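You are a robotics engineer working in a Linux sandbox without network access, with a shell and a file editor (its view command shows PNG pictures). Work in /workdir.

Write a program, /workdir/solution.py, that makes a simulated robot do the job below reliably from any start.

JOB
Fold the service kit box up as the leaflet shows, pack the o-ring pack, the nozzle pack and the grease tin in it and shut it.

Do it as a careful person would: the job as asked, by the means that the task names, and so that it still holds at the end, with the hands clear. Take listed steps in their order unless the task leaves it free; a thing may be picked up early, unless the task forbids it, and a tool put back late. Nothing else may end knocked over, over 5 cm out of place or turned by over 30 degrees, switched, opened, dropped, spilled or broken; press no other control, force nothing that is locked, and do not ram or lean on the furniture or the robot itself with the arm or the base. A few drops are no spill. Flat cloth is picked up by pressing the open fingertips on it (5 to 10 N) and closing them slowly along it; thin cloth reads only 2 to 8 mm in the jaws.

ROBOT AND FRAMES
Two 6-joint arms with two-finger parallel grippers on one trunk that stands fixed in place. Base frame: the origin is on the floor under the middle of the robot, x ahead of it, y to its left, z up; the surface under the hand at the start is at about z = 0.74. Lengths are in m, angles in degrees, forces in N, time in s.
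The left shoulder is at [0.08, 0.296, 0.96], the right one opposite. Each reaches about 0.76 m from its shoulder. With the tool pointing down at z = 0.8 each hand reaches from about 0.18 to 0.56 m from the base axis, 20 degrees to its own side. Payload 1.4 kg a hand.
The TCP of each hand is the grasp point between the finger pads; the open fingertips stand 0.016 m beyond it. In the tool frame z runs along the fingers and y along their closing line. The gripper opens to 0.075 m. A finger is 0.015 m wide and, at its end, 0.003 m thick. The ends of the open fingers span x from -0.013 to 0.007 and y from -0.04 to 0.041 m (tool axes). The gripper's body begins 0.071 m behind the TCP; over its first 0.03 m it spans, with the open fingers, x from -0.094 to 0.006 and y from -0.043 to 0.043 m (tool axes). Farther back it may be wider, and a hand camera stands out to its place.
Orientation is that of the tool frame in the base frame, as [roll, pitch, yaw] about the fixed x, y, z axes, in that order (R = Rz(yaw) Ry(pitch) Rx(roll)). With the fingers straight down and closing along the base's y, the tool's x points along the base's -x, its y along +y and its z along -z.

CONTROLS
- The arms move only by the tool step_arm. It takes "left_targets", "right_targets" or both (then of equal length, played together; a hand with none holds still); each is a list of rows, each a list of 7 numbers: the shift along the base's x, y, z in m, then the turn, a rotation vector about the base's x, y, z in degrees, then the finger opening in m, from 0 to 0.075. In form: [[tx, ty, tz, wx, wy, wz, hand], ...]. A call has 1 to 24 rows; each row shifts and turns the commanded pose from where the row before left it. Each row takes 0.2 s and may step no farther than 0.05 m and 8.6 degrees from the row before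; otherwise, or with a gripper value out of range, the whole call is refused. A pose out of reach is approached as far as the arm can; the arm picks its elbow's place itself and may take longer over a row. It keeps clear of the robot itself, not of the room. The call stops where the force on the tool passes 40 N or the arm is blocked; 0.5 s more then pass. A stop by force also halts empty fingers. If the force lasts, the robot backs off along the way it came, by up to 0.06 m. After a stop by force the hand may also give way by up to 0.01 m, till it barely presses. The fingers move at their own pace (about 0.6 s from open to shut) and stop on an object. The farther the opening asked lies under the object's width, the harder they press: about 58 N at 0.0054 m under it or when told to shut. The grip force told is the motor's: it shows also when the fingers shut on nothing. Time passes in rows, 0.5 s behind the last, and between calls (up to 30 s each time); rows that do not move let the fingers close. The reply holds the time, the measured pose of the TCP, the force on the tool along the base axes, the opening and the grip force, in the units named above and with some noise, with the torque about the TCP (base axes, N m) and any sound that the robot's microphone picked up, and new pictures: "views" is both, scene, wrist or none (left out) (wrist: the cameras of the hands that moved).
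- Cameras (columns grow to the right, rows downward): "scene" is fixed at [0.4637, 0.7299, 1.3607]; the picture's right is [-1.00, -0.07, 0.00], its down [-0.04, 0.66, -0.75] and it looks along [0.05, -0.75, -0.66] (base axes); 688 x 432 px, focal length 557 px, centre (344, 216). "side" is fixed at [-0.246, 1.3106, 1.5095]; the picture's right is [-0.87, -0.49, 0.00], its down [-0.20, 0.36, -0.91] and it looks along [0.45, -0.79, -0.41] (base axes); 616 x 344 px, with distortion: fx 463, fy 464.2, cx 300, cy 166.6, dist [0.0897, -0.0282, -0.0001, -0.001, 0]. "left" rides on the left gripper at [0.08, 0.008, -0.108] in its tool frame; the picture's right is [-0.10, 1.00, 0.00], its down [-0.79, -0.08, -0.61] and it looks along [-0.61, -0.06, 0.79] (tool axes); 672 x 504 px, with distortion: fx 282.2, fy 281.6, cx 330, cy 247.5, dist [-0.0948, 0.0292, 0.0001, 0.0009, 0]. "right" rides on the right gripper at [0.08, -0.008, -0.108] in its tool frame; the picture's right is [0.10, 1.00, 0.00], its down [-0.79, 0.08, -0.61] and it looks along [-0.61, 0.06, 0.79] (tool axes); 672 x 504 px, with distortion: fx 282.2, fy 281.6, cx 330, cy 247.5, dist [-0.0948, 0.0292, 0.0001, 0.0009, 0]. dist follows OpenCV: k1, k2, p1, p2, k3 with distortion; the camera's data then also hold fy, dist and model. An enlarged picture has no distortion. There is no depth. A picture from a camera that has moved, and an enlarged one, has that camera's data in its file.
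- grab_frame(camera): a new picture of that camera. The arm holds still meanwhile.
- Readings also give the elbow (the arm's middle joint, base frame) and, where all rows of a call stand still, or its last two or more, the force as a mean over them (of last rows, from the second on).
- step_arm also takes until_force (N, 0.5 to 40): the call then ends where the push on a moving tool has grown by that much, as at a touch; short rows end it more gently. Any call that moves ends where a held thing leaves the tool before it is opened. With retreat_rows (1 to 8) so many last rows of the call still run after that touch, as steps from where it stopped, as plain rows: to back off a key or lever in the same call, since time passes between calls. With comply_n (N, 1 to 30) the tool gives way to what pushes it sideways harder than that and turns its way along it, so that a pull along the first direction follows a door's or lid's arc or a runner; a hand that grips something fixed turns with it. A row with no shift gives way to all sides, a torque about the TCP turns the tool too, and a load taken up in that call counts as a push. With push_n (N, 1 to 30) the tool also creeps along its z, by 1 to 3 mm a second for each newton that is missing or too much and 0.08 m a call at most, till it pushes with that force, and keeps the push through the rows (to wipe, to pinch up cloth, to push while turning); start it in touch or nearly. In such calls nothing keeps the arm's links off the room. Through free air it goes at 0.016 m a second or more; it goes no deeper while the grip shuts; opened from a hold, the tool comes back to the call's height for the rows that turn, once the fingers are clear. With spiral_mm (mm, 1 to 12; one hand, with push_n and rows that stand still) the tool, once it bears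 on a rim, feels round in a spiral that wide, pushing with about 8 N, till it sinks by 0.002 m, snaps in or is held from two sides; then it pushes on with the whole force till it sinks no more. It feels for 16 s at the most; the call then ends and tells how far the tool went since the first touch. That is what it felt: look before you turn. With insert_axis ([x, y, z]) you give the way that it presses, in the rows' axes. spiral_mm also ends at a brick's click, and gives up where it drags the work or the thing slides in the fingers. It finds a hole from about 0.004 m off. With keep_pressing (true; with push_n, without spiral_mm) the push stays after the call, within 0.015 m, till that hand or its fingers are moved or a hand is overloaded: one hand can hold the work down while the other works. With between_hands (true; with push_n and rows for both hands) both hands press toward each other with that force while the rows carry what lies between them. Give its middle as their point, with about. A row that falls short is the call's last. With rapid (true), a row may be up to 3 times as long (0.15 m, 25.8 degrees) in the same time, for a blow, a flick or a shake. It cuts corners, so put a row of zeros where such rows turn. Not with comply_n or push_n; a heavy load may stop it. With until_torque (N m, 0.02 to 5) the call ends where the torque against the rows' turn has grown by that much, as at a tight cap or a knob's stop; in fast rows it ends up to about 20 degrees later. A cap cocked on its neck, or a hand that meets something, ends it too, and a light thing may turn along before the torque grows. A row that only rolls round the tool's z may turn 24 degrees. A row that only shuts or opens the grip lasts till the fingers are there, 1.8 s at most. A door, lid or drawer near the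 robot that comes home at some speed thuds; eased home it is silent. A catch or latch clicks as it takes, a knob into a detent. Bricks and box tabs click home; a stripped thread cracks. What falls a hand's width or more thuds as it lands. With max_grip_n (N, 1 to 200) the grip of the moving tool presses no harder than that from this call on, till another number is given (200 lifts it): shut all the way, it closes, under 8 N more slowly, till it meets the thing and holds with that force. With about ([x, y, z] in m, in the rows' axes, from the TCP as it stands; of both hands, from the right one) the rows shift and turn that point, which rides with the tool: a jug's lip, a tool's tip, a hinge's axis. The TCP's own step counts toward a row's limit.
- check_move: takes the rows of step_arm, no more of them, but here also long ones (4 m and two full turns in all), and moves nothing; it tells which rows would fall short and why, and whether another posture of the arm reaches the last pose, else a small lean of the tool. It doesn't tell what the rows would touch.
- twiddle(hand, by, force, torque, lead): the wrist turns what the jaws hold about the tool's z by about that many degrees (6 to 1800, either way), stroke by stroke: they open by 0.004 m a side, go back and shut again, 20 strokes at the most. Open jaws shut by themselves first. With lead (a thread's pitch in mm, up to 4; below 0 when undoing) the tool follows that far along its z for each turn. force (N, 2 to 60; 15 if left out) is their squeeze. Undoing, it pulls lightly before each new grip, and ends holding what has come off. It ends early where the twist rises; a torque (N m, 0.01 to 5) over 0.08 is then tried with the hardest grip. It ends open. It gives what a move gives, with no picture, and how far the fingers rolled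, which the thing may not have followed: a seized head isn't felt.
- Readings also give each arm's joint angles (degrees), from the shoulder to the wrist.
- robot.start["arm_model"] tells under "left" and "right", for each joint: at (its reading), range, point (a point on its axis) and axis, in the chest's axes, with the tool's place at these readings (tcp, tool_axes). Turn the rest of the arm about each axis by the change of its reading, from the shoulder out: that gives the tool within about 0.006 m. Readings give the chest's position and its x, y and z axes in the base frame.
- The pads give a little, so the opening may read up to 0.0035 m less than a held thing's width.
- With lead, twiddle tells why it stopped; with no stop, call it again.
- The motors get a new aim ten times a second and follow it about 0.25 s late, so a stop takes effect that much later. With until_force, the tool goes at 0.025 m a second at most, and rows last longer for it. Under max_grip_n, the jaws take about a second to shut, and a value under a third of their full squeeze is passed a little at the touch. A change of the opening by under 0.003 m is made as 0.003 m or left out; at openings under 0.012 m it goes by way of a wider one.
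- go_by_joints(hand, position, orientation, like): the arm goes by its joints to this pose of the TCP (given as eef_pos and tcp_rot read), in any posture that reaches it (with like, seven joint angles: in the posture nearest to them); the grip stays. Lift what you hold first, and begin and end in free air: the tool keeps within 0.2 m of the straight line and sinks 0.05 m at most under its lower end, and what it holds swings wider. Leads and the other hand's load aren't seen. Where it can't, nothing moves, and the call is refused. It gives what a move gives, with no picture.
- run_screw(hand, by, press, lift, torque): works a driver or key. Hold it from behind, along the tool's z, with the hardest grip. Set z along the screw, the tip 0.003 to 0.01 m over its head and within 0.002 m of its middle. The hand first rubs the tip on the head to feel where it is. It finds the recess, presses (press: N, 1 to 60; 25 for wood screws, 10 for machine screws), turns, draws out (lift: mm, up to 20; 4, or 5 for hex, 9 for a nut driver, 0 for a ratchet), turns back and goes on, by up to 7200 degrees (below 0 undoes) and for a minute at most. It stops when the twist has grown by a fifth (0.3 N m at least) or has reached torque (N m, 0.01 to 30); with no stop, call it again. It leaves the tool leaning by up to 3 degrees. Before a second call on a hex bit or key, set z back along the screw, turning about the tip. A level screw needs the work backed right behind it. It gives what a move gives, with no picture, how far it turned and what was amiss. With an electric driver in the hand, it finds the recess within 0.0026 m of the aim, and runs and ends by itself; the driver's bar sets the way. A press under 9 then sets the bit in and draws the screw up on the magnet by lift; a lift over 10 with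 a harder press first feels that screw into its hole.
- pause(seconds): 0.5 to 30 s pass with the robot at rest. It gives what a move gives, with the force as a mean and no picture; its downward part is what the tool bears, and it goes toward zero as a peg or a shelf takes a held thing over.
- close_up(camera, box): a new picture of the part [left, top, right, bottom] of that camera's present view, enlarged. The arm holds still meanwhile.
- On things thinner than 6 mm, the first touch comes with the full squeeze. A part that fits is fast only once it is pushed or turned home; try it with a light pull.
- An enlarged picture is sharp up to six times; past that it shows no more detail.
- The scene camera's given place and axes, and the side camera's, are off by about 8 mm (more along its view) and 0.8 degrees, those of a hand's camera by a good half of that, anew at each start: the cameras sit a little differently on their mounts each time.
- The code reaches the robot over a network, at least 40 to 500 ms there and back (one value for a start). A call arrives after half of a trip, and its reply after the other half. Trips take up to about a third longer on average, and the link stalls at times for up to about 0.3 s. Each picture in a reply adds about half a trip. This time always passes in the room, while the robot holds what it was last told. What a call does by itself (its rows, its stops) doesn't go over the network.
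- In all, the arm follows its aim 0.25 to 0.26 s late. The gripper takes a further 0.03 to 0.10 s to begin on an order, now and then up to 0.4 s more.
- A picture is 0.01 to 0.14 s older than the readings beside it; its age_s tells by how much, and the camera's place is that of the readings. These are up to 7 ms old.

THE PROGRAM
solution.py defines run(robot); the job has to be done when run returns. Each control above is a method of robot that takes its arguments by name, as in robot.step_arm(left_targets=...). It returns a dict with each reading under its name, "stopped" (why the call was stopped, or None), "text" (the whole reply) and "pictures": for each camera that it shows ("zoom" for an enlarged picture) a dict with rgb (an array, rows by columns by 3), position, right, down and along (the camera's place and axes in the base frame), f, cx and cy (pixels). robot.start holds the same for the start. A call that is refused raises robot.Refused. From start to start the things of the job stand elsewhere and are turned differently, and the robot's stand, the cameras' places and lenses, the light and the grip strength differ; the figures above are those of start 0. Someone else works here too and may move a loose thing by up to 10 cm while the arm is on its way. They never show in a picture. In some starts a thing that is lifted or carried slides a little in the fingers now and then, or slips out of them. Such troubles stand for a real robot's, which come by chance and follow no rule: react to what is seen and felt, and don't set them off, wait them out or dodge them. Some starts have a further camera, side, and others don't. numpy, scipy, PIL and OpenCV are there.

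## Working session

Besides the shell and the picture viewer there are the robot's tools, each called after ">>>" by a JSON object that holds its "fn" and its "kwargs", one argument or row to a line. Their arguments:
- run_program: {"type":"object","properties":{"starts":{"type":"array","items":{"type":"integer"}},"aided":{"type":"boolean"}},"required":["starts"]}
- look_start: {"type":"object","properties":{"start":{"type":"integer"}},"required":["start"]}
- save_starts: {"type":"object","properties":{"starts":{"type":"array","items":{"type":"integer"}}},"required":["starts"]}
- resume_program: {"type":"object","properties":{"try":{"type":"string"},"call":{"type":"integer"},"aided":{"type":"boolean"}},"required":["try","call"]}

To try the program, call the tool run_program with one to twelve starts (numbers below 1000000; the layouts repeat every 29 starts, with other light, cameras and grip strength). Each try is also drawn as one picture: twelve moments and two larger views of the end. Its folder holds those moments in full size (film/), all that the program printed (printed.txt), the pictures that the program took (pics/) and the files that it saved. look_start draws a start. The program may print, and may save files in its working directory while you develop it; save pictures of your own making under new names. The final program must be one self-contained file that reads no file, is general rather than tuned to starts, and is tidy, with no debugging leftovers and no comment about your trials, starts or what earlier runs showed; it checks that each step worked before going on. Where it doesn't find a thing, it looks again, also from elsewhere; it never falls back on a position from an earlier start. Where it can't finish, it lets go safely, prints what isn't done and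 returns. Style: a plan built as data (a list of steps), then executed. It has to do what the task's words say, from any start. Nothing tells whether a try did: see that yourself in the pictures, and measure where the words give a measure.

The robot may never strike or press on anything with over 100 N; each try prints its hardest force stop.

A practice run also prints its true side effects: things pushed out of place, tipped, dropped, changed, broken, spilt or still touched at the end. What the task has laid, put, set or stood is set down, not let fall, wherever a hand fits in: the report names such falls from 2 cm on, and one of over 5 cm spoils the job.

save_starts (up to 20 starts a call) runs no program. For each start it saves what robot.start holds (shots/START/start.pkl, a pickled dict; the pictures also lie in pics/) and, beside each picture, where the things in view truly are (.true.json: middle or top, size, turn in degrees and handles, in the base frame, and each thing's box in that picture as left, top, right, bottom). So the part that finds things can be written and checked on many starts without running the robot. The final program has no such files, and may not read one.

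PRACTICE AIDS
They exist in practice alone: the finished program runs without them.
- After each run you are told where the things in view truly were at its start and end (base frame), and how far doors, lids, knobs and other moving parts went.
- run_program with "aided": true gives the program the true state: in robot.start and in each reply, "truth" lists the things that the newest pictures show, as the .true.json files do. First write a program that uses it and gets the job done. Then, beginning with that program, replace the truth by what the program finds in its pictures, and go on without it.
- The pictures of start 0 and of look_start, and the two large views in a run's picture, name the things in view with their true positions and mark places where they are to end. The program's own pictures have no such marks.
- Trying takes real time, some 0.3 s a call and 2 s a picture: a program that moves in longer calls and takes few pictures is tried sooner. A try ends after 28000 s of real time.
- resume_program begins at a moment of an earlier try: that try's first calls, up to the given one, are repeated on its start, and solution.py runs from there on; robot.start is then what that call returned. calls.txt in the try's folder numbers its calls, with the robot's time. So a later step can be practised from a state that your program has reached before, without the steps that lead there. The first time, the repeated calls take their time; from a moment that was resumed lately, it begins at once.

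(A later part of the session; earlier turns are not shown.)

```bash
cd /workdir; cat src/task.py
```

```text
# ---------------------------------------------------------------- handling the things

# Poses of the left hand's fingertips for calibration: place (mm), roll, pitch and yaw.
HIGH_VIEWS = [((-30, 60, 160), 0, 0, 0), ((30, 170, 140), -25, 10, -40), ((-20, 0, 140), 12, 12, 30)]
LOW_VIEWS = [((0, 180, 70), -55, 8, 0), ((0, 110, 70), -30, 5, 0), ((-25, 0, 45), 0, 0, 0), ((-20, 60, 90), 22, 10, 0),
             ((0, 60, 70), 0, 10, -80), ((-80, 30, 60), 0, 28, 0), ((-60, 90, 80), -10, 0, 30)]

# The blank's place for folding; where the card and the hands sweep low over the table, and from
# where nothing can be fetched once the lid stands up (mm).
HOME = pose(None, (.375, 0, TABLE))
WORK_AREA = [np.divide(corners, 1000) for corners in (
    [(170, 140), (610, 135), (670, 70), (670, -70), (605, -165), (545, -215), (345, -295), (170, -295)],
    [(170, 0), (170, 270), (435, 270), (495, 215), (495, 0)],
    [(595, 0), (595, -450), (900, -450), (900, 0)])]

# The blank's middle in the box frame, and where that has to be for the blank to be turned round.
MIDDLE = pose(None, (.057, 0, 0))
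PIVOT = pose(None, (.42, -.025, TABLE))

# Pairs of places on the blank (mm) that give two fingertips a good lever to turn it by.
LEVERS = [((35, 109), (35, -109)), ((-48, 109), (168, -100)), ((-48, -109), (168, 100)), ((-92, 0), (215, 0))]


def room(points, areas):
    """The least distance of points from the convex hulls of the areas; below zero inside."""
    hulls = [cv2.convexHull(np.float32(area[:, :2])) for area in areas]
    return min(-cv2.pointPolygonTest(hull, (float(p[0]), float(p[1])), True) for hull in hulls for p in points)


def clear_of_board(way):
    x, _, z = np.maximum(apply(way.T, np.vstack(hand_parts(way.opening))) - BOARD.max(0), 0).T
    return np.hypot(x, z).min() > .026


class Job(Folder):
    """All that the steps of the plan do and check."""

    def __init__(self, robot):
        super().__init__(Rig(robot), None)
        self.eyes = Eyes(self.rig)
        self.things = [Thing("o-ring pack", (75, 45, 18), dark_blue, (32, 25)),
                       Thing("nozzle pack", (85, 36, 19), yellow, (27, -29)),
                       Thing("grease tin", (47, 47, 18), red, (-46, -2))]
        self.looks, self.tips, self.places = {hand: [] for hand in HANDS}, {hand: [] for hand in HANDS}, []
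        self.held = {}
        self.seen, self.trust = dict.fromkeys(HINGES, 0.), 1.

    # Looking and calibrating.

    def step_aside(self, shift):
        """Park the hands, and take them that much further out."""
        self.park(*HANDS)
        if shift:
            self.rig.move({hand: [Way(PARK[hand], 0.).moved(shift * np.array([-.3, s, .2]))] for hand, s in SIGN.items()})

    def find_blank(self):
        for shift in (0, .07):
            self.step_aside(shift)
            for camera in CAMERAS:
                self.box = self.eyes.blank_in(camera)
                if self.box:
                    return self.survey(HIGH_VIEWS, HOME, .08)
        raise Trouble("no camera shows the blank")

    def survey(self, poses, frame, slack):
        """Calibrate the arms and the cameras on the flat blank, seen from these poses."""
        def seen_from(hand):
            view, arm = self.eyes.aligned(hand, self.box, slack), self.arms[hand]
            return [(arm.q, arm.side, len(self.places), inv(self.box.T) @ view.T)] if view else []

        looks = {hand: seen_from(hand) for hand in HANDS}
        for hand, s in SIGN.items():
            arm = self.arms[hand]
            for (x, y, z), roll, pitch, yaw in poses:
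                way = self.way(leaning(s * roll, pitch, s * yaw), (x, s * y, z), OPEN * (z < 50), frame=frame)
                if not arm.reaches(way.T):
                    continue
                self.rig.go(hand, way, speed=.2)
                looks[hand] += seen_from(hand)
                if way.opening:
                    view = self.eyes.take(hand, apply(arm.T, tip_marks(OPEN + .05)))
                    pixels = fingertips_in(view, arm.mount, arm.opening)
                    self.tips[hand] += [] if pixels is None else [(view, arm.opening, pixels)]
            self.park(hand)
        if min(map(len, looks.values())) <= len(poses) / 2:
            raise Trouble("the hands' cameras show too little of the blank")
        looks = {hand: self.looks[hand] + looks[hand] for hand in HANDS}
        places, misfits = calibrate(self.arms, looks, self.tips, [*self.places, self.box.T])
        if np.percentile(misfits, 80) > .002:
            raise Trouble("the views of the blank disagree")
        self.looks, self.places, self.box.T = looks, places, places[-1]
        for hand in HANDS:
            self.rig.go(hand, Way(PARK[hand], 0.))
        self.eyes.register(self.box)

    def look(self, creases={}):
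        """Park the hands and see how the card and the things lie now.

        Where the pictures leave doubt, look wider, at all folds, and from elsewhere.
        """
        creases = {name: span for name, span in creases.items() if name not in self.latched}
        folds = {name: creases.get(name, (0, 111)) for name in HINGES
                 if name in creases or self.box.angles[name] > 5 and name not in self.latched}
        loose = [thing for thing in self.things if thing.T is not None and not thing.packed]
        sights = []
        for margin, sought, shift in ((.05, creases, 0), (.2, folds, 0), (.1, folds, .07)):
            self.step_aside(shift)
            views = [self.eyes.take(camera, extent(self.box, margin)) for camera in CAMERAS]
            for thing in loose:
                thing.find(views, thing.T[:3, 3], .12)
            for view in views:
                view.hidden |= silhouette(view, [thing.corners(2) for thing in loose], 2)
            sights.append(follow_card(views, self.box, self.seen, sought))
            if share(sights[-1].hits) > min(.82, self.trust - .05):
                break
        box = max(sights, key=lambda box: share(box.hits))
        if share(box.hits) < .5:
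            raise Trouble("the pictures do not show the box clearly")
        self.box, self.seen, self.trust = box, dict(box.angles), share(box.hits)
        for thing in self.things:
            thing.T = self.berth(thing) if thing.packed else thing.T

    def search_table(self, things):
        """Look for things all over the table: from the parking poses, then from over either side."""
        for y in (None, .33, .12):
            views = [self.eyes.take("scene")]
            for hand, s in SIGN.items():
                if y:
                    self.rig.go(hand, Way(tool_at(leaning(0, 5), np.array([.30, s * y, .96])), 0.), speed=.2)
                views.append(self.eyes.take(hand))
                self.park(hand)
            things = [thing for thing in things if not thing.find(views, np.array([.42, -.02, TABLE]), .42)]
            if not things:
                return
        raise Trouble(f"the {things[0].name} is nowhere to be seen")

    # Moving things.

    def hand_for(self, thing):
        return "left" if thing.T[1, 3] > self.box.T[1, 3] else "right"

    def headroom(self, hand):
        """The height for the fingertips to cross the box at."""
        return max(outline_points(self.box)[:, 2].max() - TABLE + .02, .065) if hand == "right" else .075

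    def reaching(self, hand, point, roll=0, push=(0, 0, 0)):
        """Shut fingertips at a point, leaning by a roll, and outward where it is far."""
        out = (point - self.arms[hand].shoulder) * [1, 1, 0]
        tilt = np.clip((np.linalg.norm(out) - .43) * 210, 0, 42)
        R = rotvec(np.cross(unit(out), UP) * np.radians(tilt)) @ leaning(roll)
        return Way(tool_at(R, point), 0., push)

    def slide(self, tracks, force, lean=0):
        """Press fingertips on the first points of their tracks and draw what lies there along."""
        def ways(part, push=0, pull=0):
            return {hand: [self.reaching(hand, p, -SIGN[hand] * lean, pull * unit(track[-1] - track[0]) - push * UP)
                           for p in track[part]] for hand, track in tracks.items()}

        for hand, (first,) in ways(slice(1)).items():
            self.approach(hand, first.moved(.01 * UP), within=.002)
        self.rig.move(ways(slice(1), 2), .012)
        self.rig.move(ways(slice(1), force), .012)
        self.rig.move(ways(slice(None), force, .4 * force), .05)
        self.rig.move({hand: self.rise(hand, .04) for hand in tracks}, .05)

    def turning_poses(self):
        """The blank's poses through one stroke of turning about its middle; none if it lies nearly straight."""
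        d = difference(self.box.T @ MIDDLE, PIVOT)
        if abs(d[5]) < .7:
            return []
        d[5] = np.clip(d[5], -1.25, 1.25)
        return [shifted(self.box.T @ MIDDLE, d * t) @ inv(MIDDLE) for t in np.linspace(0, 1, 9)]

    def turn_blank(self, poses):
        """Turn the blank under two fingertips, on places that keep abreast and away from the robot's body."""
        def merit(tracks):
            return abs(unit((tracks[0] - tracks[1]).mean(0))[1]) + 20 * min(tracks[..., 0].min() - .275, 0)

        tracks = max((np.array([[Box(T).at(*place, 3) for T in poses] for place in lever]) for lever in LEVERS), key=merit)
        self.slide(dict(zip(HANDS, sorted(tracks, key=lambda track: -track[:, 1].mean()))), 11, 20)
        self.box.T = poses[-2]

    def straighten(self):
        """Slide the blank toward its place. The fingertips creep on the card, so they go further."""
        if self.turning_poses():
            return self.turn_blank(self.turning_poses())
        d = difference(self.box.T, HOME)
        travel = np.linalg.norm(d[:3]) + .105 * abs(d[5])
        d *= min(1.08 + .008 / travel, .13 / np.linalg.norm(d[:3]))
        ahead = np.clip(.36 - self.box.T[0, 3], -.01, .05)
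        self.slide({hand: [apply(shifted(self.box.T, d * t), (ahead, .105 * s, CARD)) for t in np.linspace(0, 1, 6)]
                    for hand, s in SIGN.items()}, 11, 20)

    def others(self, thing):
        return [other.corners() for other in self.things if other is not thing]

    def sweep(self):
        """The areas that the blank covers on its way to its working place."""
        poses = self.turning_poses()
        if poses:
            poses += [PIVOT @ pose(rz(yaw)) @ inv(MIDDLE) for yaw in np.linspace(yaw_of(poses[-1]), 0, 9)]
        outlines = [outline_points(Box(T)) for T in (*(poses or [self.box.T]), HOME)]
        return [np.vstack(pair) for pair in zip(outlines, outlines[1:])]

    def grasps(self, thing, point):
        """The ways to take a thing from above if it lies at a point, the least turned first."""
        yaws = np.arange(-90, 91, 15) if thing.round else (yaw_of(thing.T) + 90) % 180 + np.array([-270, -90, 90])
        return [Way(tool_at(leaning(0, 0, yaw), point + .005 * UP), min(thing.size[1] + .024, OPEN))
                for yaw in sorted(yaws, key=abs) if abs(yaw) < 130]

    def grasp_for(self, hand, thing):
        """The best way to take a thing from above, if there is one."""
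        card = outline_points(self.box)

        def merit(way):
            fingers = apply(way.T, block((-20, 7), np.array([-1, 1]) * (way.opening * 500 + 5), 0))
            return min(room(fingers, self.others(thing)), beside_hand(way, card), .012)

        for way in sorted(self.grasps(thing, thing.T[:3, 3]), key=merit, reverse=True):
            if self.arms[hand].reaches(way.T, way.moved(.07 * UP).T) and clear_of_board(way) and beside_hand(way, card) > 0:
                return way

    def draw_near(self, hand, thing):
        """Draw a thing that cannot be taken where it lies to where it can."""
        start, card = thing.T[:3, 3], outline_points(self.box)
        ends = block(np.arange(min(start[0] * 1000 + 60, 380), 540, 15), np.arange(-335, 255, 15), TABLE * 1000)
        ends = ends[np.abs(np.linalg.norm((ends - self.arms[hand].shoulder)[:, :2], axis=1) - .36) < .08]

        def merit(end):
            free = min(room(np.linspace(start, end, 6)[2:], [*self.others(thing), card]), .055)
            beside = min(max(beside_hand(way, card) for way in self.grasps(thing, end)), .02)
            return 3 * free + 5 * beside - np.linalg.norm(end - start)

        end = max(ends, key=merit)
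        near = beside_hand(self.reaching(hand, start + thing.size[2] * UP), card) < .01
        self.slide({hand: np.linspace(start, end, 6) + thing.size[2] * UP}, 5, 25 * near)
        thing.T = pose(thing.T[:3, :3], end)

    def pick(self, thing):
        """Take a thing up and tell the hand; a thing that first had to be drawn nearer gives None."""
        hand = self.hand_for(thing)
        for _ in range(4):
            seen, grasp = thing.T[:3, 3], self.grasp_for(hand, thing)
            over = grasp.moved(.06 * UP) if grasp else self.reaching(hand, seen + .08 * UP)
            self.approach(hand, over, self.headroom(hand), .003)
            if not thing.find([self.eyes.take(hand)], seen, .12):
                self.park(hand)
                self.search_table([thing])
                return None
            if np.linalg.norm(thing.T[:3, 3] - seen) < .012:
                break
        grasp = self.grasp_for(hand, thing)
        if grasp is None:
            return self.draw_near(hand, thing)
        self.approach(hand, grasp.moved(.025 * UP), .06, .005)
        self.rig.reach(hand, grasp, speed=.06, within=.002)
        self.rig.grip(hand, 0., max_grip_n=25)
        self.held[hand] = thing
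        self.check_hold(hand)
        thing.T = self.arms[hand].T @ inv(grasp.T) @ thing.T
        return hand

    def check_hold(self, hand):
        thing = self.held[hand]
        if abs(self.arms[hand].opening - thing.size[1] + .001) > .005:
            raise Trouble(f"the {thing.name} is not held properly")

    def put(self, hand, target, height):
        """Carry the held thing to a pose and set it down there."""
        thing, arm = self.held[hand], self.arms[hand]
        hold = inv(thing.T) @ arm.T
        askew = yaw_of(hold @ pose(DOWN))
        there = Way(target @ pose(rz(-askew if thing.round else 180 * round(askew / 180))) @ hold, 0.)
        self.approach(hand, there.moved(min(height - .005, .058) * UP), height, .003)
        self.check_hold(hand)
        self.rig.go(hand, there.moved(.015 * UP), speed=.06)
        self.rig.reach(hand, there, speed=.04, within=.0015)
        thing.T = target
        self.release(hand)

    def release(self, hand):
        self.rig.grip(hand, min(self.held.pop(hand).size[1] + .009, OPEN), max_grip_n=200)

    def set_aside(self, areas):
        """Move the first thing that lies in any of these areas to a free spot."""
        thing = self.in_the_way(areas)[0]
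        hand = self.pick(thing)
        if hand:
            ys = np.arange(185, 256, 10) if hand == "left" else np.arange(-335, -200, 10)
            spots = block(np.arange(385, 540, 10), ys, TABLE * 1000)
            spots = spots[np.linalg.norm((spots - self.arms[hand].shoulder)[:, :2], axis=1) < .468]
            outline = thing.corners() @ thing.T[:3, :3] - thing.T[:3, 3] @ thing.T[:3, :3]
            spot = max(spots, key=lambda p: 3 * min(room(outline + p, [*areas, *self.others(thing)]), .02)
                       + min(room(outline + p, WORK_AREA), .015) - .02 * p[0] - .1 * abs(p[1]))
            self.put(hand, pose(None, spot), .035)
            thing.aside = spot

    def in_the_way(self, areas):
        """The things in these areas, except those for which there is no better spot."""
        return [thing for thing in self.things if not thing.packed and room(thing.corners(), areas) < .004
                and np.linalg.norm(thing.T[:3, 3] - thing.aside) > .015]

    def withdraw(self):
        """Set down what is held, let go of the card, and park."""
        with suppress(*self.rig.troubles):
            self.rig.ease()
        for hand, arm in self.arms.items():
            with suppress(*self.rig.troubles):
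                if hand in self.held and arm.opening > .01:
                    self.rig.go(hand, Way(arm.T, 0.).moved((TABLE + .005 - apply(arm.T, TIP)[2]) * UP), until_force=8)
            with suppress(*self.rig.troubles):
                if hand in self.held:
                    self.release(hand)
                elif apply(arm.T, TIP)[2] < TABLE + .19:
                    self.rig.back_off(hand)
        for hand in HANDS * 2:
            with suppress(*self.rig.troubles):
                self.park(hand)

    def berth(self, thing):
        return self.frame @ pose(None, (*np.divide(thing.berth, 1000), CARD - .001))

    def pack(self, thing):
        hand, berth = self.pick(thing), self.berth(thing)
        if hand:
            self.put(hand, berth, self.headroom(hand))
            self.rig.go(hand, *self.rise(hand, .07))
            thing.packed = thing.find([self.eyes.take(hand)], berth[:3, 3], .015)

    def locked(self):
        angles = self.box.angles
        return angles["front wall"] > 82 and angles["wall top"] + angles["inner wall"] > 168

    def front_is_lifted(self):
        return self.box.at(-163.8, 0, 0, "inner wall")[2] - self.box.T[2, 3] > .0115

    def is_shut(self, within):
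        """Whether the tuck is in and the lid is level within so many degrees."""
        angles = self.box.angles
        return angles["back wall"] > 80 and angles["back wall"] + angles["lid"] > 180 - within and angles["tuck"] > 45

    def lies_at(self, T, within=.012, turn=4):
        d = difference(self.box.T, T)
        return np.linalg.norm(d[:3]) < within and abs(np.degrees(d[5])) < turn


# ---------------------------------------------------------------- the plan

# creases: those that the step bends, with the angles to look for them at; None if there is nothing to look at.
# needs: steps whose results have to hold before this one is tried.
Step = namedtuple("Step", "name act done creases needs tries", defaults=({}, (), 5))


def plan(job):
    def bend(name, act, crease, low, high, creases, *needs):
        return Step(name, act, lambda: low <= job.box.angles[crease] <= high, creases, needs)

    def place(name, act, x, y, within=.016, turn=4, yaw=-90):
        turned = pose(rz(yaw), (x, y, TABLE))
        return Step(name, partial(act, turned), partial(job.lies_at, turned, within, turn), {}, [room])

    def clear(name, areas):
        return Step(name, lambda: job.set_aside(areas()), lambda: not job.in_the_way(areas()), {}, (), 10)

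    front = {"front wall": (0, 96), "wall top": (0, 96)}
    back = {"back wall": (0, 96)}
    lid = back | {"lid": (0, 96), "tuck": (-12, 102)}
    way = clear("clear the blank's way", job.sweep)
    room = clear("make room for folding", lambda: WORK_AREA)
    flat = Step("lay the blank straight again", job.straighten, partial(job.lies_at, HOME, .025, 8), {}, [way])
    home = Step("put the blank back", partial(job.turn_box, HOME), partial(job.lies_at, HOME, .03, 9), {}, [room])
    turned = place("turn the front to the left again", job.turn_box, .385, .045, .025, 7)
    between = place("bring the box between the hands", job.shift_tray, .36, .025)
    ears = [bend(f"fold the {hand} {end} ear in", partial(job.fold_ear, hand, end), f"{hand} {end} ear", 76, 106,
                 {f"{hand} {end} ear": (0, 135)}, home, room) for hand in HANDS for end in ENDS]
    packing = [Step(f"pack the {thing.name}", partial(job.pack, thing), partial(getattr, thing, "packed"), {}, [between], 7)
               for thing in job.things]
    shut = Step("shut the box", job.shut, partial(job.is_shut, 16), lid, [between])
    return [
        Step("find the blank", job.find_blank, lambda: len(job.places) > 0, None),
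        Step("find the things to pack", partial(job.search_table, job.things),
             lambda: all(thing.T is not None for thing in job.things), None),
        Step("lay the blank straight", job.straighten, partial(job.lies_at, HOME), {}, [way], 12),
        Step("calibrate close to the blank", lambda: job.survey(LOW_VIEWS, job.box.T, .01), lambda: len(job.places) > 1,
             {}, [flat, room]),
        bend("lift the right side", job.lift_right_side, "right side", 6, 110, {"right side": (0, 45)}, flat, room),
        bend("lift the left side", job.lift_left_side, "left side", 6, 110,
             {"right side": (0, 111), "left side": (0, 45)}, room),
        *[bend(f"stand the {hand} side up", partial(job.stand_side, hand), f"{hand} side", 76, 100,
               {f"{hand} side": (0, 111)}, room) for hand in ("right", "left")],
        *ears,
        place("turn the front to the left", job.turn_box, .385, .045),
        Step("lift the front wall", job.lift_front, job.front_is_lifted, dict.fromkeys(front, (0, 45)), [turned, room]),
        bend("bend the front wall's top", job.roll_front, "wall top", 45, 110, front, turned, room),
        Step("lock the front wall", job.lock_front, job.locked, front | {"inner wall": (0, 111)}, [turned, room]),
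        bend("raise the back wall and fold the left wing", partial(job.fold_wing, "left"), "left wing", 80, 104,
             back | {"left wing": (0, 120)}, room, place("bring the left wing within reach", job.shift_tray, .365, .12)),
        bend("fold the right wing", partial(job.fold_wing, "right"), "right wing", 80, 104, back | {"right wing": (0, 120)},
             room, place("bring the right wing within reach", job.shift_tray, .403, .14, .012, 3, -84)),
        bend("fold the tuck", job.bend_tuck, "tuck", 48, 95,
             back | {"tuck": (0, 96)}, room, place("bring the tuck within reach", job.shift_tray, .38, .11)),
        *packing,
        shut,
        Step("press the lid home", job.press_lid, partial(job.is_shut, 3), lid, [shut], 3),
    ]


def first_to_do(step):
    return next((first_to_do(need) for need in step.needs if not need.done()), step)


def attempt(job, name, act):
    try:
        act()
    except job.rig.troubles as trouble:
        print(f"Trouble while trying to {name}: {trouble}")
        job.withdraw()
        return False
    return True


def carry_out(job, goal):
    """Work on a step, and on what it needs, till the pictures show it done."""
    tries = Counter()
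    while not goal.done():
        step = first_to_do(goal)
        tries[step.name] += 1
        if tries[step.name] > step.tries:
            raise Trouble(f"cannot {step.name}")
        attempt(job, step.name, step.act)
        if step.creases is not None and not any(attempt(job, "look", partial(job.look, step.creases)) for _ in range(2)):
            raise Trouble("cannot see the box")


def run(robot):
    job = Job(robot)
    steps = plan(job)
    try:
        while steps:
            carry_out(job, steps[0])
            steps.pop(0)
        print("The box is folded, packed and shut.")
    except job.rig.troubles as trouble:
        job.withdraw()
        print(f"Giving up: {trouble}. Not done: " + "; ".join(step.name for step in steps))
```

```bash
cd /workdir; cat src/motion.py | sed -n 1,260p; head -30 runs/126_start2021/log.txt | cut -c1-200; sed -n 60,100p runs/126_start2021/calls.txt | cut -c1-260
```

```text
# ---------------------------------------------------------------- moving the arms

DOWN = np.diag([-1., 1., -1.])
TIP = np.array([0, 0, .016])
UP = np.array([0, 0, 1.])
OPEN = 0.075


def leaning(roll=0, pitch=0, yaw=0):
    """Tool axes: fingers down, then pointing to the left by roll and ahead by pitch."""
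    return rx(roll) @ ry(-pitch) @ rz(yaw) @ DOWN


def tool_at(R, tips):
    return pose(R, tips - R @ TIP)


def read_pose(reply, hand):
    R = Rotation.from_euler("xyz", reply[hand + "_tcp_rot"], degrees=True).as_matrix()
    return pose(R, reply[hand + "_eef_pos"])


def row_for(d, opening):
    return np.r_[d[:3], np.degrees(d[3:]), np.clip(opening, 0, OPEN)].tolist()


class Trouble(Exception):
    """A step cannot go on as planned."""


class Arm:
    """One arm: its readings, their calibration, and the lead that its soft joints need."""

    FRICTION = np.radians([.43, .45, 1., 1.05, 1.1, .95])
    FRICTION_PER_LOAD = np.radians([0, .16, 0, 0, 0, 0])
    SAG = np.radians([0, -.25, -.15, 0, 0, 0])
    STIFFNESS = np.array([80., 80, 80, 10, 10, 10])
    MOST_LEAD = np.radians(9)
    BACKLASH = np.radians([.13, .1, .04, .06, .07, .08])

    def __init__(self, start, hand):
        self.hand = hand
        self.chain = Chain(start, hand)
        self.side = np.zeros(6)
        self.push = np.zeros(3)
        self.aim = read_pose(start, hand)
        self.aim_known = False
        self.grip = start[hand + "_opening"]
        self.read(start)
        self.told_mount = inv(self.aim) @ View(start["pictures"][hand]).told
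        self.mount = self.told_mount
        self.offsets = np.zeros(6)
        self.base = np.eye(4)
        self.flange = np.eye(4)
        self.shoulder = self.chain.points[0]

    def read(self, reply):
        self.q = self.chain.ik(read_pose(reply, self.hand), np.radians(reply[self.hand + "_joint angles"])[Chain.REAL])
        self.opening = reply[self.hand + "_opening"]
        self.force = np.array(reply[self.hand + "_contact_force"])

    def true_pose(self, q, side=0):
        return self.base @ self.chain.fk(q + self.offsets - side * self.BACKLASH) @ self.flange

    @property
    def T(self):
        return self.true_pose(self.q, self.side)

    @property
    def camera(self):
        return self.T @ self.mount

    def joints_for(self, T, q, lean=25):
        """Joint readings for a true pose, which the tool may miss by this lean."""
        goal = inv(self.base) @ T @ inv(self.flange)
        margins = np.radians([4, 4, 4, np.interp(np.degrees(q[2]), (35, 60), (8, 4)), 4, 4])
        q = self.chain.ik(goal, q + self.offsets, self.chain.limits + self.offsets[:, None] + np.outer(margins, [1, -1]))
        d = difference(self.chain.fk(q), goal)
        if np.linalg.norm(d[:3]) > .003 or np.degrees(np.linalg.norm(d[3:])) > lean:
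            raise Trouble(f"the {self.hand} hand does not reach {T[:3, 3].round(3)}")
        return q - self.offsets

    def reaches(self, *poses):
        try:
            for T in poses:
                self.joints_for(T, self.chain.ik(tool_at(DOWN, (.35, T[1, 3], .85)), self.chain.q0), .5)
        except Trouble:
            return False
        return True

    def stiffness(self, shift):
        """The force that the soft joints give for a shift of the tool."""
        J = self.chain.jacobian(self.q)[1][:3]
        return np.linalg.solve(J / self.STIFFNESS @ J.T, shift)

    def shoulder_load(self, q):
        T, P, A = self.chain.frames(q)
        masses = zip((1, .9, .6, .6), ((P[1] + P[2]) / 2, (P[2] + P[3]) / 2, (P[4] + P[5]) / 2, apply(T, [-.044, 0, -.1])))
        return abs(sum(np.cross(p - P[1], [0, 0, -9.8 * m]) @ A[1] for m, p in masses))

    def lead(self, q, side):
        return side * (self.FRICTION + self.FRICTION_PER_LOAD * self.shoulder_load(q)) + self.SAG

    def aims_along(self, ways):
        """The commanded poses that make the tool follow these waypoints, and the last sides."""
        q, side, aims = self.q, self.side.copy(), []
        turned = q - side * self.BACKLASH
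        for way in ways:
            q = self.joints_for(way.T, q)
            step = q - turned
            moving = np.abs(step) > np.radians(.06)
            side = np.where(step * side > 0, side, np.where(moving, np.sign(step), side))
            turned = np.where(step * side > 0, q, turned)
            extra = self.chain.jacobian(q)[1][:3].T @ way.push / self.STIFFNESS
            extra /= max(np.abs(extra).max() / self.MOST_LEAD, 1)
            side = np.where(~moving & (np.abs(extra) > np.radians(.15)), np.sign(extra), side)
            aims.append(self.chain.fk(q + side * self.BACKLASH + self.lead(q, side) + extra))
        return aims, side

    def steps_along(self, ways, speed):
        steps = [Way(self.T, self.grip, self.push)]
        for way in ways:
            steps += steps[-1].steps_to(way, speed)
        return steps[1:]

    def rows_along(self, steps):
        """The rows of step_arm for these steps, and the sides that they leave the joints on.

        The fingers answer sooner than the arm, so they get their orders a row later.
        """
        aims, side = self.aims_along(steps)
        rows, last = [], self.aim
        for aim, opening in zip(aims + aims[-1:], [self.grip] + [way.opening for way in steps]):
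            d = difference(last, aim)
            n = int(max(np.linalg.norm(d[:3]) / .048, np.degrees(np.linalg.norm(d[3:])) / 8.4)) + 1
            rows += [row_for(d / n, opening)] * n
            last = aim
        return rows, side


class Way:
    """A waypoint: true pose of the tool, finger opening, and the push that it is to give."""

    def __init__(self, T, opening=None, push=(0, 0, 0)):
        self.T, self.opening, self.push = T, opening, np.array(push, float)

    def moved(self, shift, push=(0, 0, 0)):
        return Way(pose(self.T[:3, :3], self.T[:3, 3] + shift), self.opening, push)

    def steps_to(self, other, speed):
        """Waypoints a row apart up to the other, the fingertips going straight."""
        tip = pose(None, TIP)
        d = difference(self.T @ tip, other.T @ tip)
        turn = np.linalg.norm(d[3:])
        opening = self.opening if other.opening is None else other.opening
        n = int(max(max(np.linalg.norm(d[:3]), .1 * turn) / (speed * .2), turn / .11,
                    np.linalg.norm(other.push - self.push) / 4)) + 1
        return [Way(shifted(self.T @ tip, d * t) @ inv(tip), self.opening + t * (opening - self.opening),
                    self.push + t * (other.push - self.push)) for t in np.arange(1, n + 1) / n]


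class Rig:
    """Both arms and the calls to the robot."""

    def __init__(self, robot):
        self.robot = robot
        self.reply = robot.start
        self.arms = {hand: Arm(robot.start, hand) for hand in HANDS}
        self.clicks = 0

    @property
    def troubles(self):
        return Trouble, self.robot.Refused

    def take(self, reply):
        self.reply = reply
        self.clicks += reply["text"].count("click")
        for arm in self.arms.values():
            arm.read(reply)
            if reply["stopped"] or f"{arm.hand} hand out of reach" in reply["text"]:
                arm.aim, arm.side, arm.push, arm.aim_known = read_pose(reply, arm.hand), np.zeros(6), np.zeros(3), False

    def play(self, rows, **options):
        """Give hands their rows, equally many each. Tells how many were played till the end or a stop."""
        played = 0
        while played < min(map(len, rows.values())):
            parts = {hand + "_targets": part[played:played + 24] for hand, part in rows.items()}
            reply = self.robot.step_arm(**parts, **options)
            last = re.search(r"(?:stopped in|arm can:) row (\d+)", reply["text"])
            count = int(last.group(1)) if last else 24
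            for hand, part in rows.items():
                arm = self.arms[hand]
                for row in part[played:played + count]:
                    arm.aim, arm.grip = shifted(arm.aim, np.r_[row[:3], np.radians(row[3:6])]), row[6]
            played += count
            self.take(reply)
            if any(float(short) > .005 for short in re.findall(r"short by ([\d.]+) m", reply["text"])):
                raise Trouble("a hand fell short of its way")
            if reply["stopped"]:
                break
        return played

    def move(self, paths, speed=.1, **options):
        """Take hands through lists of waypoints, together.

        Card that slides out from between open fingers ends a call too; the move then goes on.
        """
        pressing = {hand: [Way(arm.T, arm.grip, arm.push)] for hand, arm in self.arms.items()
                    if hand not in paths and arm.push.any()}
        paths = {hand: self.arms[hand].steps_along(ways, speed) for hand, ways in paths.items()}
        while True:
            plans = {hand: self.arms[hand].rows_along(ways) for hand, ways in paths.items()}
            count = max(len(rows) for rows, _ in plans.values())
            count += count > 4
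            played = self.play({hand: rows + [[0] * 6 + rows[-1][6:]] * (count - len(rows))
                                for hand, (rows, _) in plans.items()}, **options)
            stopped = self.reply["stopped"]
            if not stopped:
                for hand, (_, sides) in plans.items():
                    self.arms[hand].side, self.arms[hand].push = sides, paths[hand][-1].push
            if not stopped or "until_force" in options:
                return
            if "left the tool" not in stopped or all(self.arms[hand].grip == 0 for hand in paths):
                raise Trouble(stopped)
            if pressing:
                self.move(pressing)
            paths = {hand: ways[min(played, len(ways)) - 1:] for hand, ways in paths.items()}

    def go(self, hand, *ways, speed=.1, **options):
        self.move({hand: ways}, speed, **options)

    def reach(self, hand, *ways, speed=.1, within=.0012):
        """Go through free air and correct what the joints' friction leaves at the end."""
        self.go(hand, *ways, speed=speed)
        for _ in range(4):
            if np.linalg.norm(apply(self.arms[hand].T, TIP) - apply(ways[-1].T, TIP)) < within:
                break
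            self.go(hand, ways[-1])

    def follow(self, hand, ways, speed=.04, within=.0015, most=(6, 6, 10)):
        """Go through waypoints against a load, pushing harder where the tool falls behind. Tells the last miss."""
        arm, more = self.arms[hand], np.zeros(3)
        for way in ways:
            for _ in range(3):
                self.go(hand, Way(way.T, way.opening, way.push + more), speed=speed)
                error = apply(way.T, TIP) - apply(arm.T, TIP)
                more = np.clip(more + .7 * arm.stiffness(error), np.negative(most), most)
                if np.linalg.norm(error) < within:
                    break
        return np.linalg.norm(error)

    def reset(self, hand, T):
        """Command a pose outright, so that the aim is known again."""
        arm = self.arms[hand]
        aim = arm.chain.fk(arm.joints_for(T, arm.q))
        reply = self.robot.go_by_joints(
            hand=hand, position=aim[:3, 3].tolist(), like=self.reply[hand + "_joint angles"],
            orientation=Rotation.from_matrix(aim[:3, :3]).as_euler("xyz", degrees=True).tolist())
[0] find the blank call 0 real0
  survey [4, 4] [0, 0] []
  surveyed t37 trust0.00 box[424.2 -12.2] -7.3  || off[9.8 0.2] 0.4 true: 
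[1] find the things to pack call 27 real51
    o-ring pack [365. 280. 740.] 22
    nozzle pack [ 261. -225.  740.] 172
    grease tin [ 386. -270.  740.] 0
[2] lay the blank straight call 30 real55
  look45 cpu0.9 t65 trust1.00 box[371.4   1.1] -3.4  || off[ 9.6 -0.1] 0.5 true: 
[3] calibrate close to the blank call 45 real83
  > make room for folding
    o-ring pack [366. 282. 740.] 22
    held o-r o43.5 at [-0.4 -2.   2.8] yaw-1 tilt0
    held o-r o43.5 at [-2.2 -0.5  0.9] yaw-1 tilt0
  look70 cpu0.6 t97 trust1.00 box[371.5   1.1] -3.4  || off[ 9.5 -0.1] 0.5 true: 
  > make room for folding
    nozzle pack [ 228. -318.  740.] -3
    nozzle pack [ 229. -317.  740.] -2
  call 79 ["right hand out of reach, approached as far as the arm can: row 3 (row 3: the arm would meet the robot's body; short by 0.005 m and 0.0 degrees)"]
  call 81 ["right hand out of reach, approached as far as the arm can: row 1 (row 1: the arm would meet the robot's body; short by 0.01 m and 2.0 degrees)"]
Trouble while trying to make room for folding: a hand fell short of its way
  look90 cpu0.6 t121 trust1.00 box[371.3   0.6] -3.4  || off[9.7 0.4] 0.5 true: 
  > make room for folding
    nozzle pack [ 229. -317.  740.] -2
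  call 96 ["right hand out of reach, approached as far as the arm can: row 3 (row 3: the arm would meet the robot's body; short by 0.006 m and 0.0 degrees)"]
Trouble while trying to make room for folding: a hand fell short of its way
  look105 cpu0.6 t141 trust1.00 box[371.3   0.7] -3.4  || off[9.7 0.3] 0.5 true: 
  > make room for folding
    nozzle pack [ 229. -318.  740.] -3
  call 111 ["right hand out of reach, approached as far as the arm can: row 3 (row 3: the arm would meet the robot's body; short by 0.007 m and 0.0 degrees)"]
60 86.2 s step_arm
61 87.4 s step_arm
62 88.5 s step_arm
63 89.6 s step_arm
64 90.7 s step_arm
65 91.7 s step_arm
66 93.0 s step_arm
67 97.1 s step_arm
68 97.3 s close_up
69 97.6 s close_up
70 97.8 s close_up
71 100.7 s step_arm
72 101.8 s step_arm
73 101.9 s grab_frame
74 104.2 s step_arm
75 105.3 s step_arm
76 105.5 s grab_frame
77 107.1 s step_arm
78 108.4 s step_arm
79 109.6 s step_arm
80 110.5 s step_arm
81 111.4 s step_arm
82 113.2 s step_arm
83 114.5 s step_arm
84 116.0 s step_arm
85 119.0 s step_arm
86 120.0 s go_by_joints
87 121.0 s step_arm
88 121.3 s close_up
89 121.5 s close_up
90 121.8 s close_up
91 125.1 s step_arm
92 126.1 s step_arm
93 126.5 s grab_frame
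94 128.2 s step_arm
95 129.4 s step_arm
96 130.7 s step_arm
97 132.6 s step_arm
98 133.9 s step_arm
99 135.3 s step_arm
100 138.5 s step_arm
```

```bash
cd /workdir; sed -n 78,110p runs/126_start2013/log.txt | cut -c1-260; grep -n "def pin" -A110 src/work.py; for d in runs/126_start*; do echo $d; grep "shut \|bear\|Trouble\|FAILED" $d/log.txt | cut -c1-150; done
```

```text
    held gre o45.0 at [-3.   0.8  6.2] yaw-59 tilt0
    grease tin [312.2  27.7 742. ] 0
  look737 cpu0.7 t1466 trust0.87 box[359.2  31.2] -89.1 FW=91 WT=84 IW=93 BW=31 T=58 LS=89 LFE=89 LBE=86 LW=87 RS=89 RFE=89 RBE=89 RW=88 || off[-4.2 -0.2] 0.2 true:  !gre[-4.  -0.2] 0 tilt0
[22] shut the box call 737 real1259
  shut 1 off 5.5
  bear -62,51 -63,49 s0.0
  look787 cpu9.1 t1545 trust0.82 box[363.3  47.8] -89.0 FW=91 WT=85 IW=93 BW=49 L=55 T=26 LS=90 LFE=89 LBE=88 LW=89 RS=89 RFE=89 RBE=90 RW=88 || off[-4.3 -1.8] -0.4 true: L=52 !gre[-4.  -1.2] 0 tilt0
  > bring the box between the hands
  call 795 ["left hand out of reach, approached as far as the arm can: row 1 (row 1: the arm can't take that pose from this posture; short by 0.0 m and 3.0 degrees)"]
  look802 cpu0.7 t1576 trust0.80 box[361.3  26.4] -89.7 FW=90 WT=84 IW=92 BW=48 L=54 T=26 LS=90 LFE=89 LBE=88 LW=89 RS=89 RFE=89 RBE=90 RW=88 || off[-4.3 -1.4] -0.3 true:  !gre[-4.  -1.8] 0 tilt0
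  shut 2 off 0
  bear -80,33 -80,34 -77,35 -77,36 -74,37 -71,46 -70,45 s3.8
Trouble while trying to shut the box: the fingertip has slipped off the tuck
  look858x3 cpu30.3 t1672 trust0.74 box[362.   31.4] -88.9 FW=91 WT=85 IW=92 BW=53 L=50 T=47 LS=89 LFE=89 LBE=89 LW=89 RS=89 RFE=89 RBE=90 RW=87 || off[-5.   0.6] 0.0 true: T=-6 WT=89 !o-r[-1.5 -3.6] -1 tilt0 !gre[-4.  -4.1] 0 tilt0
  shut 3 off 0
  bear -63,54 -79,21 -74,42 -80,26 -83,29 -82,31 -81,30 -79,31 -76,34 -65,46 -74,29 -74,35 -73,36 s-3.0
Trouble while trying to shut the box: the fingertip finds no hold on the back wall
  look920 cpu8.8 t1780 trust0.74 box[359.9  47.3] -88.6 FW=91 WT=85 IW=92 BW=52 L=51 T=45 LS=90 LFE=89 LBE=89 LW=90 RS=91 RFE=89 RBE=90 RW=88 || off[-4.9 -0.3] 0.3 true: WT=91 T=-6 IW=88 !o-r[-2.4 -5.8] -0 tilt0 !noz[-0.7  3.3] 7 tilt0 !gre[-4.1 -7.8] 0 tilt0
  > bring the box between the hands
  look932 cpu0.6 t1808 trust0.77 box[359.8  26.8] -89.6 FW=89 WT=85 IW=92 BW=52 L=51 T=49 LS=90 LFE=89 LBE=89 LW=90 RS=92 RFE=89 RBE=90 RW=88 || off[-4.8  0.2] 0.2 true: T=-6 WT=91 IW=88 !o-r[-2.8 -5.2] -1 tilt0 !noz[-1.2  2.8] 7 tilt0 !gre[-5.  -7.7] 0 tilt0
  shut 4 off 0
Trouble while trying to shut the box: the tray has slipped from under the left hand
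  look962x3 cpu62.4 t1902 trust0.67 box[360.9  67.1] -87.2 FW=91 WT=86 IW=92 BW=55 L=50 T=44 LS=90 LFE=89 LBE=90 LW=91 RS=90 RFE=89 RBE=90 RW=86 || off[-4.9  0.9] 0.1 true: WT=94 IW=85 T=-6 RW=80 L=52 !o-r[ -2.7 -11.5] -1 tilt0 !noz[-1.4 -6.3] 6 tilt0 !gre[ -5
  > bring the box between the hands
  look976 cpu1.1 t1933 trust0.71 box[359.9  25.7] -90.0 FW=91 WT=86 IW=92 BW=52 L=51 T=46 LS=90 LFE=89 LBE=89 LW=90 RS=90 RFE=89 RBE=90 RW=80 || off[-4.9  0.3] 0.0 true: T=-6 WT=93 IW=86 !o-r[ -3. -11.] -1 tilt0 !noz[-2. -5.] 6 tilt0 !gre[ -6. -15.] 0 tilt0
  shut 5 off 0
Trouble while trying to shut the box: the tray has slipped from under the left hand
  look998 cpu5.8 t1973 trust0.73 box[358.2  59.3] -87.6 FW=90 WT=86 IW=92 BW=56 L=49 T=46 LS=90 LFE=89 LBE=90 LW=90 RS=90 RFE=89 RBE=91 RW=77 || off[-4.2  0.7] 0.4 true: WT=94 IW=86 T=-6 L=52 BW=52 !o-r[ -2.9 -13.3] -2 tilt0 !noz[-3.2 -9.2] 6 tilt0 !gre[ -6.1 
  > bring the box between the hands
  call 1008 ["left hand out of reach, approached as far as the arm can: row 1 (row 1: the arm can't take that pose from this posture; short by 0.0 m and 3.0 degrees)"]
  look1015 cpu1.1 t2002 trust0.75 box[360.9  26.7] -89.9 FW=89 WT=86 IW=92 BW=50 L=51 T=49 LS=90 LFE=89 LBE=89 LW=90 RS=90 RFE=89 RBE=90 RW=77 || off[-4.9  0.3] -0.1 true: T=-6 WT=93 IW=86 !o-r[ -3. -14.] -3 tilt0 !noz[ -3. -10.] 5 tilt0 !gre[ -6.  -18.9] 0 ti
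FAILED shut the box cannot shut the box
cost {'step_arm': (823, 1244), 'go_by_joints': (5, 7), 'grab_frame': (50, 55), 'close_up': (121, 99), 'pause': (17, 156)}
67:    def pin(self, hand, x, y, lean=25, force=18, top=3):
68-        """Pin the card to the table with the shut fingers."""
69-        R = leaning(-SIGN[hand] * lean, 5)
70-        self.approach(hand, self.way(R, (x, y, top + 10), 0.), within=.002)
71-        self.rig.go(hand, self.way(R, (x, y, top - 1), 0.),
72-                    self.way(R, (x, y, top + 1), 0., push=force * np.array([0, -.18 * SIGN[hand], -1])), speed=.02)
73-
74:    def pinch(self, hand):
75-        self.rig.grip(hand, 0.)
76-        if self.arms[hand].opening < .0008:
77-            raise Trouble(f"the {hand} hand has missed the card")
78-
79-    def carry(self, hand, target, lift=.006):
80-        """Take the box, which this hand grips, to another place on the table."""
81-        arm, middle = self.arms[hand], pose(None, (.058, 0, 0))
82-        grip = inv(self.box.T @ middle) @ arm.T
83-        d = difference(self.box.T @ middle, target @ middle)
84-        ways = [Way(shifted(self.box.T @ middle, d * t) @ grip, arm.grip) for t in np.linspace(0, 1, 10)]
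85-        self.rig.go(hand, *[way.moved(UP * lift) for way in ways], speed=.08)
86-        self.rig.follow(hand, [ways[-1].moved(UP * lift)], within=.003, most=(3, 3, 2))
87-        self.rig.go(hand, ways[-1], speed=.04)
88-        self.box.T = arm.T @ inv(middle @ grip)
89-        self.box.T = pose(rz(yaw_of(self.box.T)), (*self.box.T[:2, 3], TABLE))
90-
91-    def let_go(self, hand):
92-        self.rig.go(hand, *self.rise(hand, apply(self.arms[hand].T, TIP)[2] - TABLE + .018), speed=.04)
93-
94-    # The sides. A flap that lies flat gives a finger no way under it. So it is pinned, and the
95-    # rest of the blank is tilted about its crease, after which it stands up a little.
96-
97-    def lift_edge(self, hand, hinge, span):
98-        """Lift an edge on this hand's side with a fingertip, about a crease that is pinned.
99-
100-        Each lift leaves the edge a little higher, so that the finger has a better hold for the next.
101-        """
102-        s = SIGN[hand]
103-
104-        def on_edge(angle, push, out=0, up=0, press=0):
105-            R = leaning(s * (.52 * angle - 10), .25 * angle)
106-            point = (0, s * (hinge + span * cosd(angle) + out), span * sind(angle) + up)
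107-            return self.way(R, point, .036, s, (0, -s * push * cosd(angle), -push * sind(angle) - press))
108-
109-        for top, seconds in ((15, .5), (28, .5), (50, 8)):
110-            self.approach(hand, on_edge(0, 0, 6, 8), .03 if top > 15 else .075, .002)
111-            self.rig.go(hand, on_edge(0, 0, 6), on_edge(0, 0, 6, press=7), speed=.02)
112-            self.rig.go(hand, on_edge(0, 3, press=5), on_edge(0, 6.5, press=3), speed=.02)
113-            self.rig.go(hand, *[on_edge(a, 6.5) for a in np.linspace(0, top, 11)[1:]], speed=.07)
114-            self.wait(seconds)
115-            self.rig.go(hand, *[on_edge(a, 4) for a in np.linspace(top, 15, 8)],
116-                        on_edge(10, 0), on_edge(10, 0, 15, 1), speed=.07)
117-
118-    def flap_frame(self, hand, flap, angles, still="floor"):
119-        """Frame on a flap's crease that runs with the base's axes if the flap lies flat on this hand's side."""
120-        point, axis = hinge_line(flap)
121-        x = SIGN[hand] * axis
122-        return self.box.bent(angles, still).frames()[flap] @ pose(np.c_[x, np.cross(UP, x), UP], point)
123-
124-    def on_flap(self, hand, flap, angles, radius, pitch=0, opening=0., press=0, still="floor", along=0, push=(0, 0, 0)):
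125-        """Waypoint in line with a flap, the card being bent to these angles."""
126-        s = SIGN[hand]
127-        return self.way(leaning(-s * 90, pitch), (along, s * radius, 0), opening, 0, push - press * UP,
128-                        self.flap_frame(hand, flap, angles, still))
129-
130-    def on_side(self, hand, *args, **more):
131-        return self.on_flap(hand, hand + " side", *args, **more)
132-
133-    def swing_side(self, hand, end, radius, pitch=0, press=0):
134-        start = self.box.angles[hand + " side"]
135-        angles = np.linspace(start, end, int(abs(end - start) / 9) + 2)[1:]
136-        self.rig.go(hand, *[self.on_side(hand, {hand + " side": a}, radius, pitch, 0., press) for a in angles], speed=.08)
137-        self.box.angles[hand + " side"] = end
138-
139-    def take_flap(self, hand, flap, width, crease):
140-        """Slide a finger under a flap that stands up a little on a crease, and grip it."""
141-        s, opening = SIGN[hand], .014
142-        slope = max(38, self.box.angles[crease])
143-        R = leaning(s * (slope - 90))
144-        edge = apply(inv(self.frame) @ self.flap_frame(hand, flap, {}), (0, s * width / 1000, 0)) * 1000 - [0, 0, 1.5]
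145-        depth = min((edge[2] + 1.5 - 4) / sind(slope) + 2, 20)
146-        under = edge + R[:, 2] * depth
147-        under[2] = max(under[2] - 2, 4)
148-        self.approach(hand, self.way(R, (0, edge[1] + s * 8, max(edge[2] - 3.5, 4)), opening, s))
149-        self.rig.go(hand, self.way(R, under, opening, s), speed=.02)
150-        self.rig.go(hand, self.on_flap(hand, flap, {crease: slope}, width - depth, 0, opening), speed=.03)
151-        self.pinch(hand)
152-        self.box.angles[crease] = slope
153-        return width - depth
154-
155-    def take_side(self, hand):
156-        """Grip a side, and raise it if it hardly stands up. Tells how far from its crease it is held."""
157-        side = hand + " side"
158-        if self.box.angles[side] > 35:
159-            self.approach(hand, self.on_side(hand, {}, 60, 0, .026), within=.003)
160-            self.rig.reach(hand, self.on_side(hand, {}, 20, 0, .026), speed=.05)
161-            self.pinch(hand)
162-            return 20
163-        radius = self.take_flap(hand, side, 45.3, side)
164-        self.swing_side(hand, 105, radius, 0, 2)
165-        self.swing_side(hand, 50, radius)
166-        return radius
167-
168-    def lift_right_side(self):
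169-        self.hold("right", 0, -112, 20)
170-        self.lift_edge("left", -86.5, 218.3)
171-        self.let_go("right")
172-        self.box.angles["right side"] = 10
173-
174-    def lift_left_side(self):
175-        radius = self.take_side("right")
176-        self.swing_side("right", 50, radius)
177-        self.hold("left", 0, 112, 20)
178-        self.tilt_by_side("right", radius)
179-        self.box.angles["left side"] = 12
180-        self.park("left")
181-        self.set_side("right")
182-
183-    def stand_side(self, hand):
184-        self.take_side(hand)
runs/126_start2000
[22] shut the box call 790 real1774
  shut 1 off 5.5
  bear -60,52 -60,49 s0.0
Trouble while trying to shut the box: the fingertip has slipped off the tuck
  shut 2 off 0
  bear -80,31 -71,46 -70,44 s3.9
runs/126_start2002
[22] shut the box call 807 real1428
  shut 1 off 5.5
  bear -59,54 -61,52 s0.0
Trouble while trying to shut the box: the fingertip has slipped off the tuck
  shut 2 off 0
  bear -79,33 -71,48 -73,48 s6.8
runs/126_start2004
[22] shut the box call 758 real1338
  shut 1 off 5.5
  bear -62,51 -63,49 s0.0
Trouble while trying to shut the box: the fingertip has slipped off the tuck
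  shut 2 off 0
  bear -80,35 -73,46 -71,44 s5.0
Trouble while trying to shut the box: the fingertip has slipped off the tuck
  shut 3 off 0
  bear -78,35 -75,46 -75,44 s9.5
runs/126_start2006
[22] shut the box call 726 real1286
  shut 1 off 5.5
  bear -59,52 -60,50 s0.0
Trouble while trying to shut the box: the fingertip has slipped off the tuck
  shut 2 off 0
  bear -80,35 -79,36 -79,35 -74,46 -75,44 s7.5
runs/126_start2008
[22] shut the box call 706 real1205
  shut 1 off 5.5
  bear -57,52 -59,50 s0.0
Trouble while trying to shut the box: the fingertip has slipped off the tuck
  shut 2 off 0
  bear -78,33 -76,33 -71,46 -70,44 s4.2
runs/126_start2010
[22] shut the box call 744 real1272
  shut 1 off 5.5
  bear -61,51 -62,48 s0.0
  shut 2 off 0
  bear -81,32 -80,32 -74,44 -75,43 s8.9
runs/126_start2011
Trouble while trying to lift the left side: the right hand has missed the card
[22] shut the box call 767 real1335
  shut 1 off -6
  bear -74,40 -72,41 -74,39 -71,40 -67,49 -68,47 s-4.5
runs/126_start2012
[22] shut the box call 728 real1265
  shut 1 off 5.5
  bear -57,52 -58,51 s0.0
Trouble while trying to shut the box: the fingertip has slipped off the tuck
  shut 2 off 0
  bear -76,33 -69,47 -70,45 s4.3
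runs/126_start2013
[22] shut the box call 737 real1259
  shut 1 off 5.5
  bear -62,51 -63,49 s0.0
  shut 2 off 0
  bear -80,33 -80,34 -77,35 -77,36 -74,37 -71,46 -70,45 s3.8
Trouble while trying to shut the box: the fingertip has slipped off the tuck
  shut 3 off 0
  bear -63,54 -79,21 -74,42 -80,26 -83,29 -82,31 -81,30 -79,31 -76,34 -65,46 -74,29 -74,35 -73,36 s-3.0
Trouble while trying to shut the box: the fingertip finds no hold on the back wall
  shut 4 off 0
Trouble while trying to shut the box: the tray has slipped from under the left hand
  shut 5 off 0
Trouble while trying to shut the box: the tray has slipped from under the left hand
FAILED shut the box cannot shut the box
runs/126_start2014
[22] shut the box call 739 real1402
  shut 1 off 5.5
  bear -60,50 -61,48 s0.0
Trouble while trying to shut the box: the fingertip has slipped off the tuck
  shut 2 off 0
  bear -81,32 -78,34 -77,33 -72,45 -72,43 s6.1
runs/126_start2017
[22] shut the box call 766 real1278
  shut 1 off 5.5
  bear -60,52 -61,49 s0.0
Trouble while trying to shut the box: the fingertip has slipped off the tuck
  shut 2 off 0
  bear -79,32 -72,46 -70,44 s3.8
runs/126_start2021
Trouble while trying to make room for folding: a hand fell short of its way
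Trouble while trying to make room for folding: a hand fell short of its way
Trouble while trying to make room for folding: a hand fell short of its way
Trouble while trying to make room for folding: a hand fell short of its way
Trouble while trying to make room for folding: a hand fell short of its way
Trouble while trying to make room for folding: a hand fell short of its way
Trouble while trying to make room for folding: a hand fell short of its way
Trouble while trying to make room for folding: a hand fell short of its way
Trouble while trying to make room for folding: a hand fell short of its way
FAILED calibrate close to the blank cannot make room for folding
```

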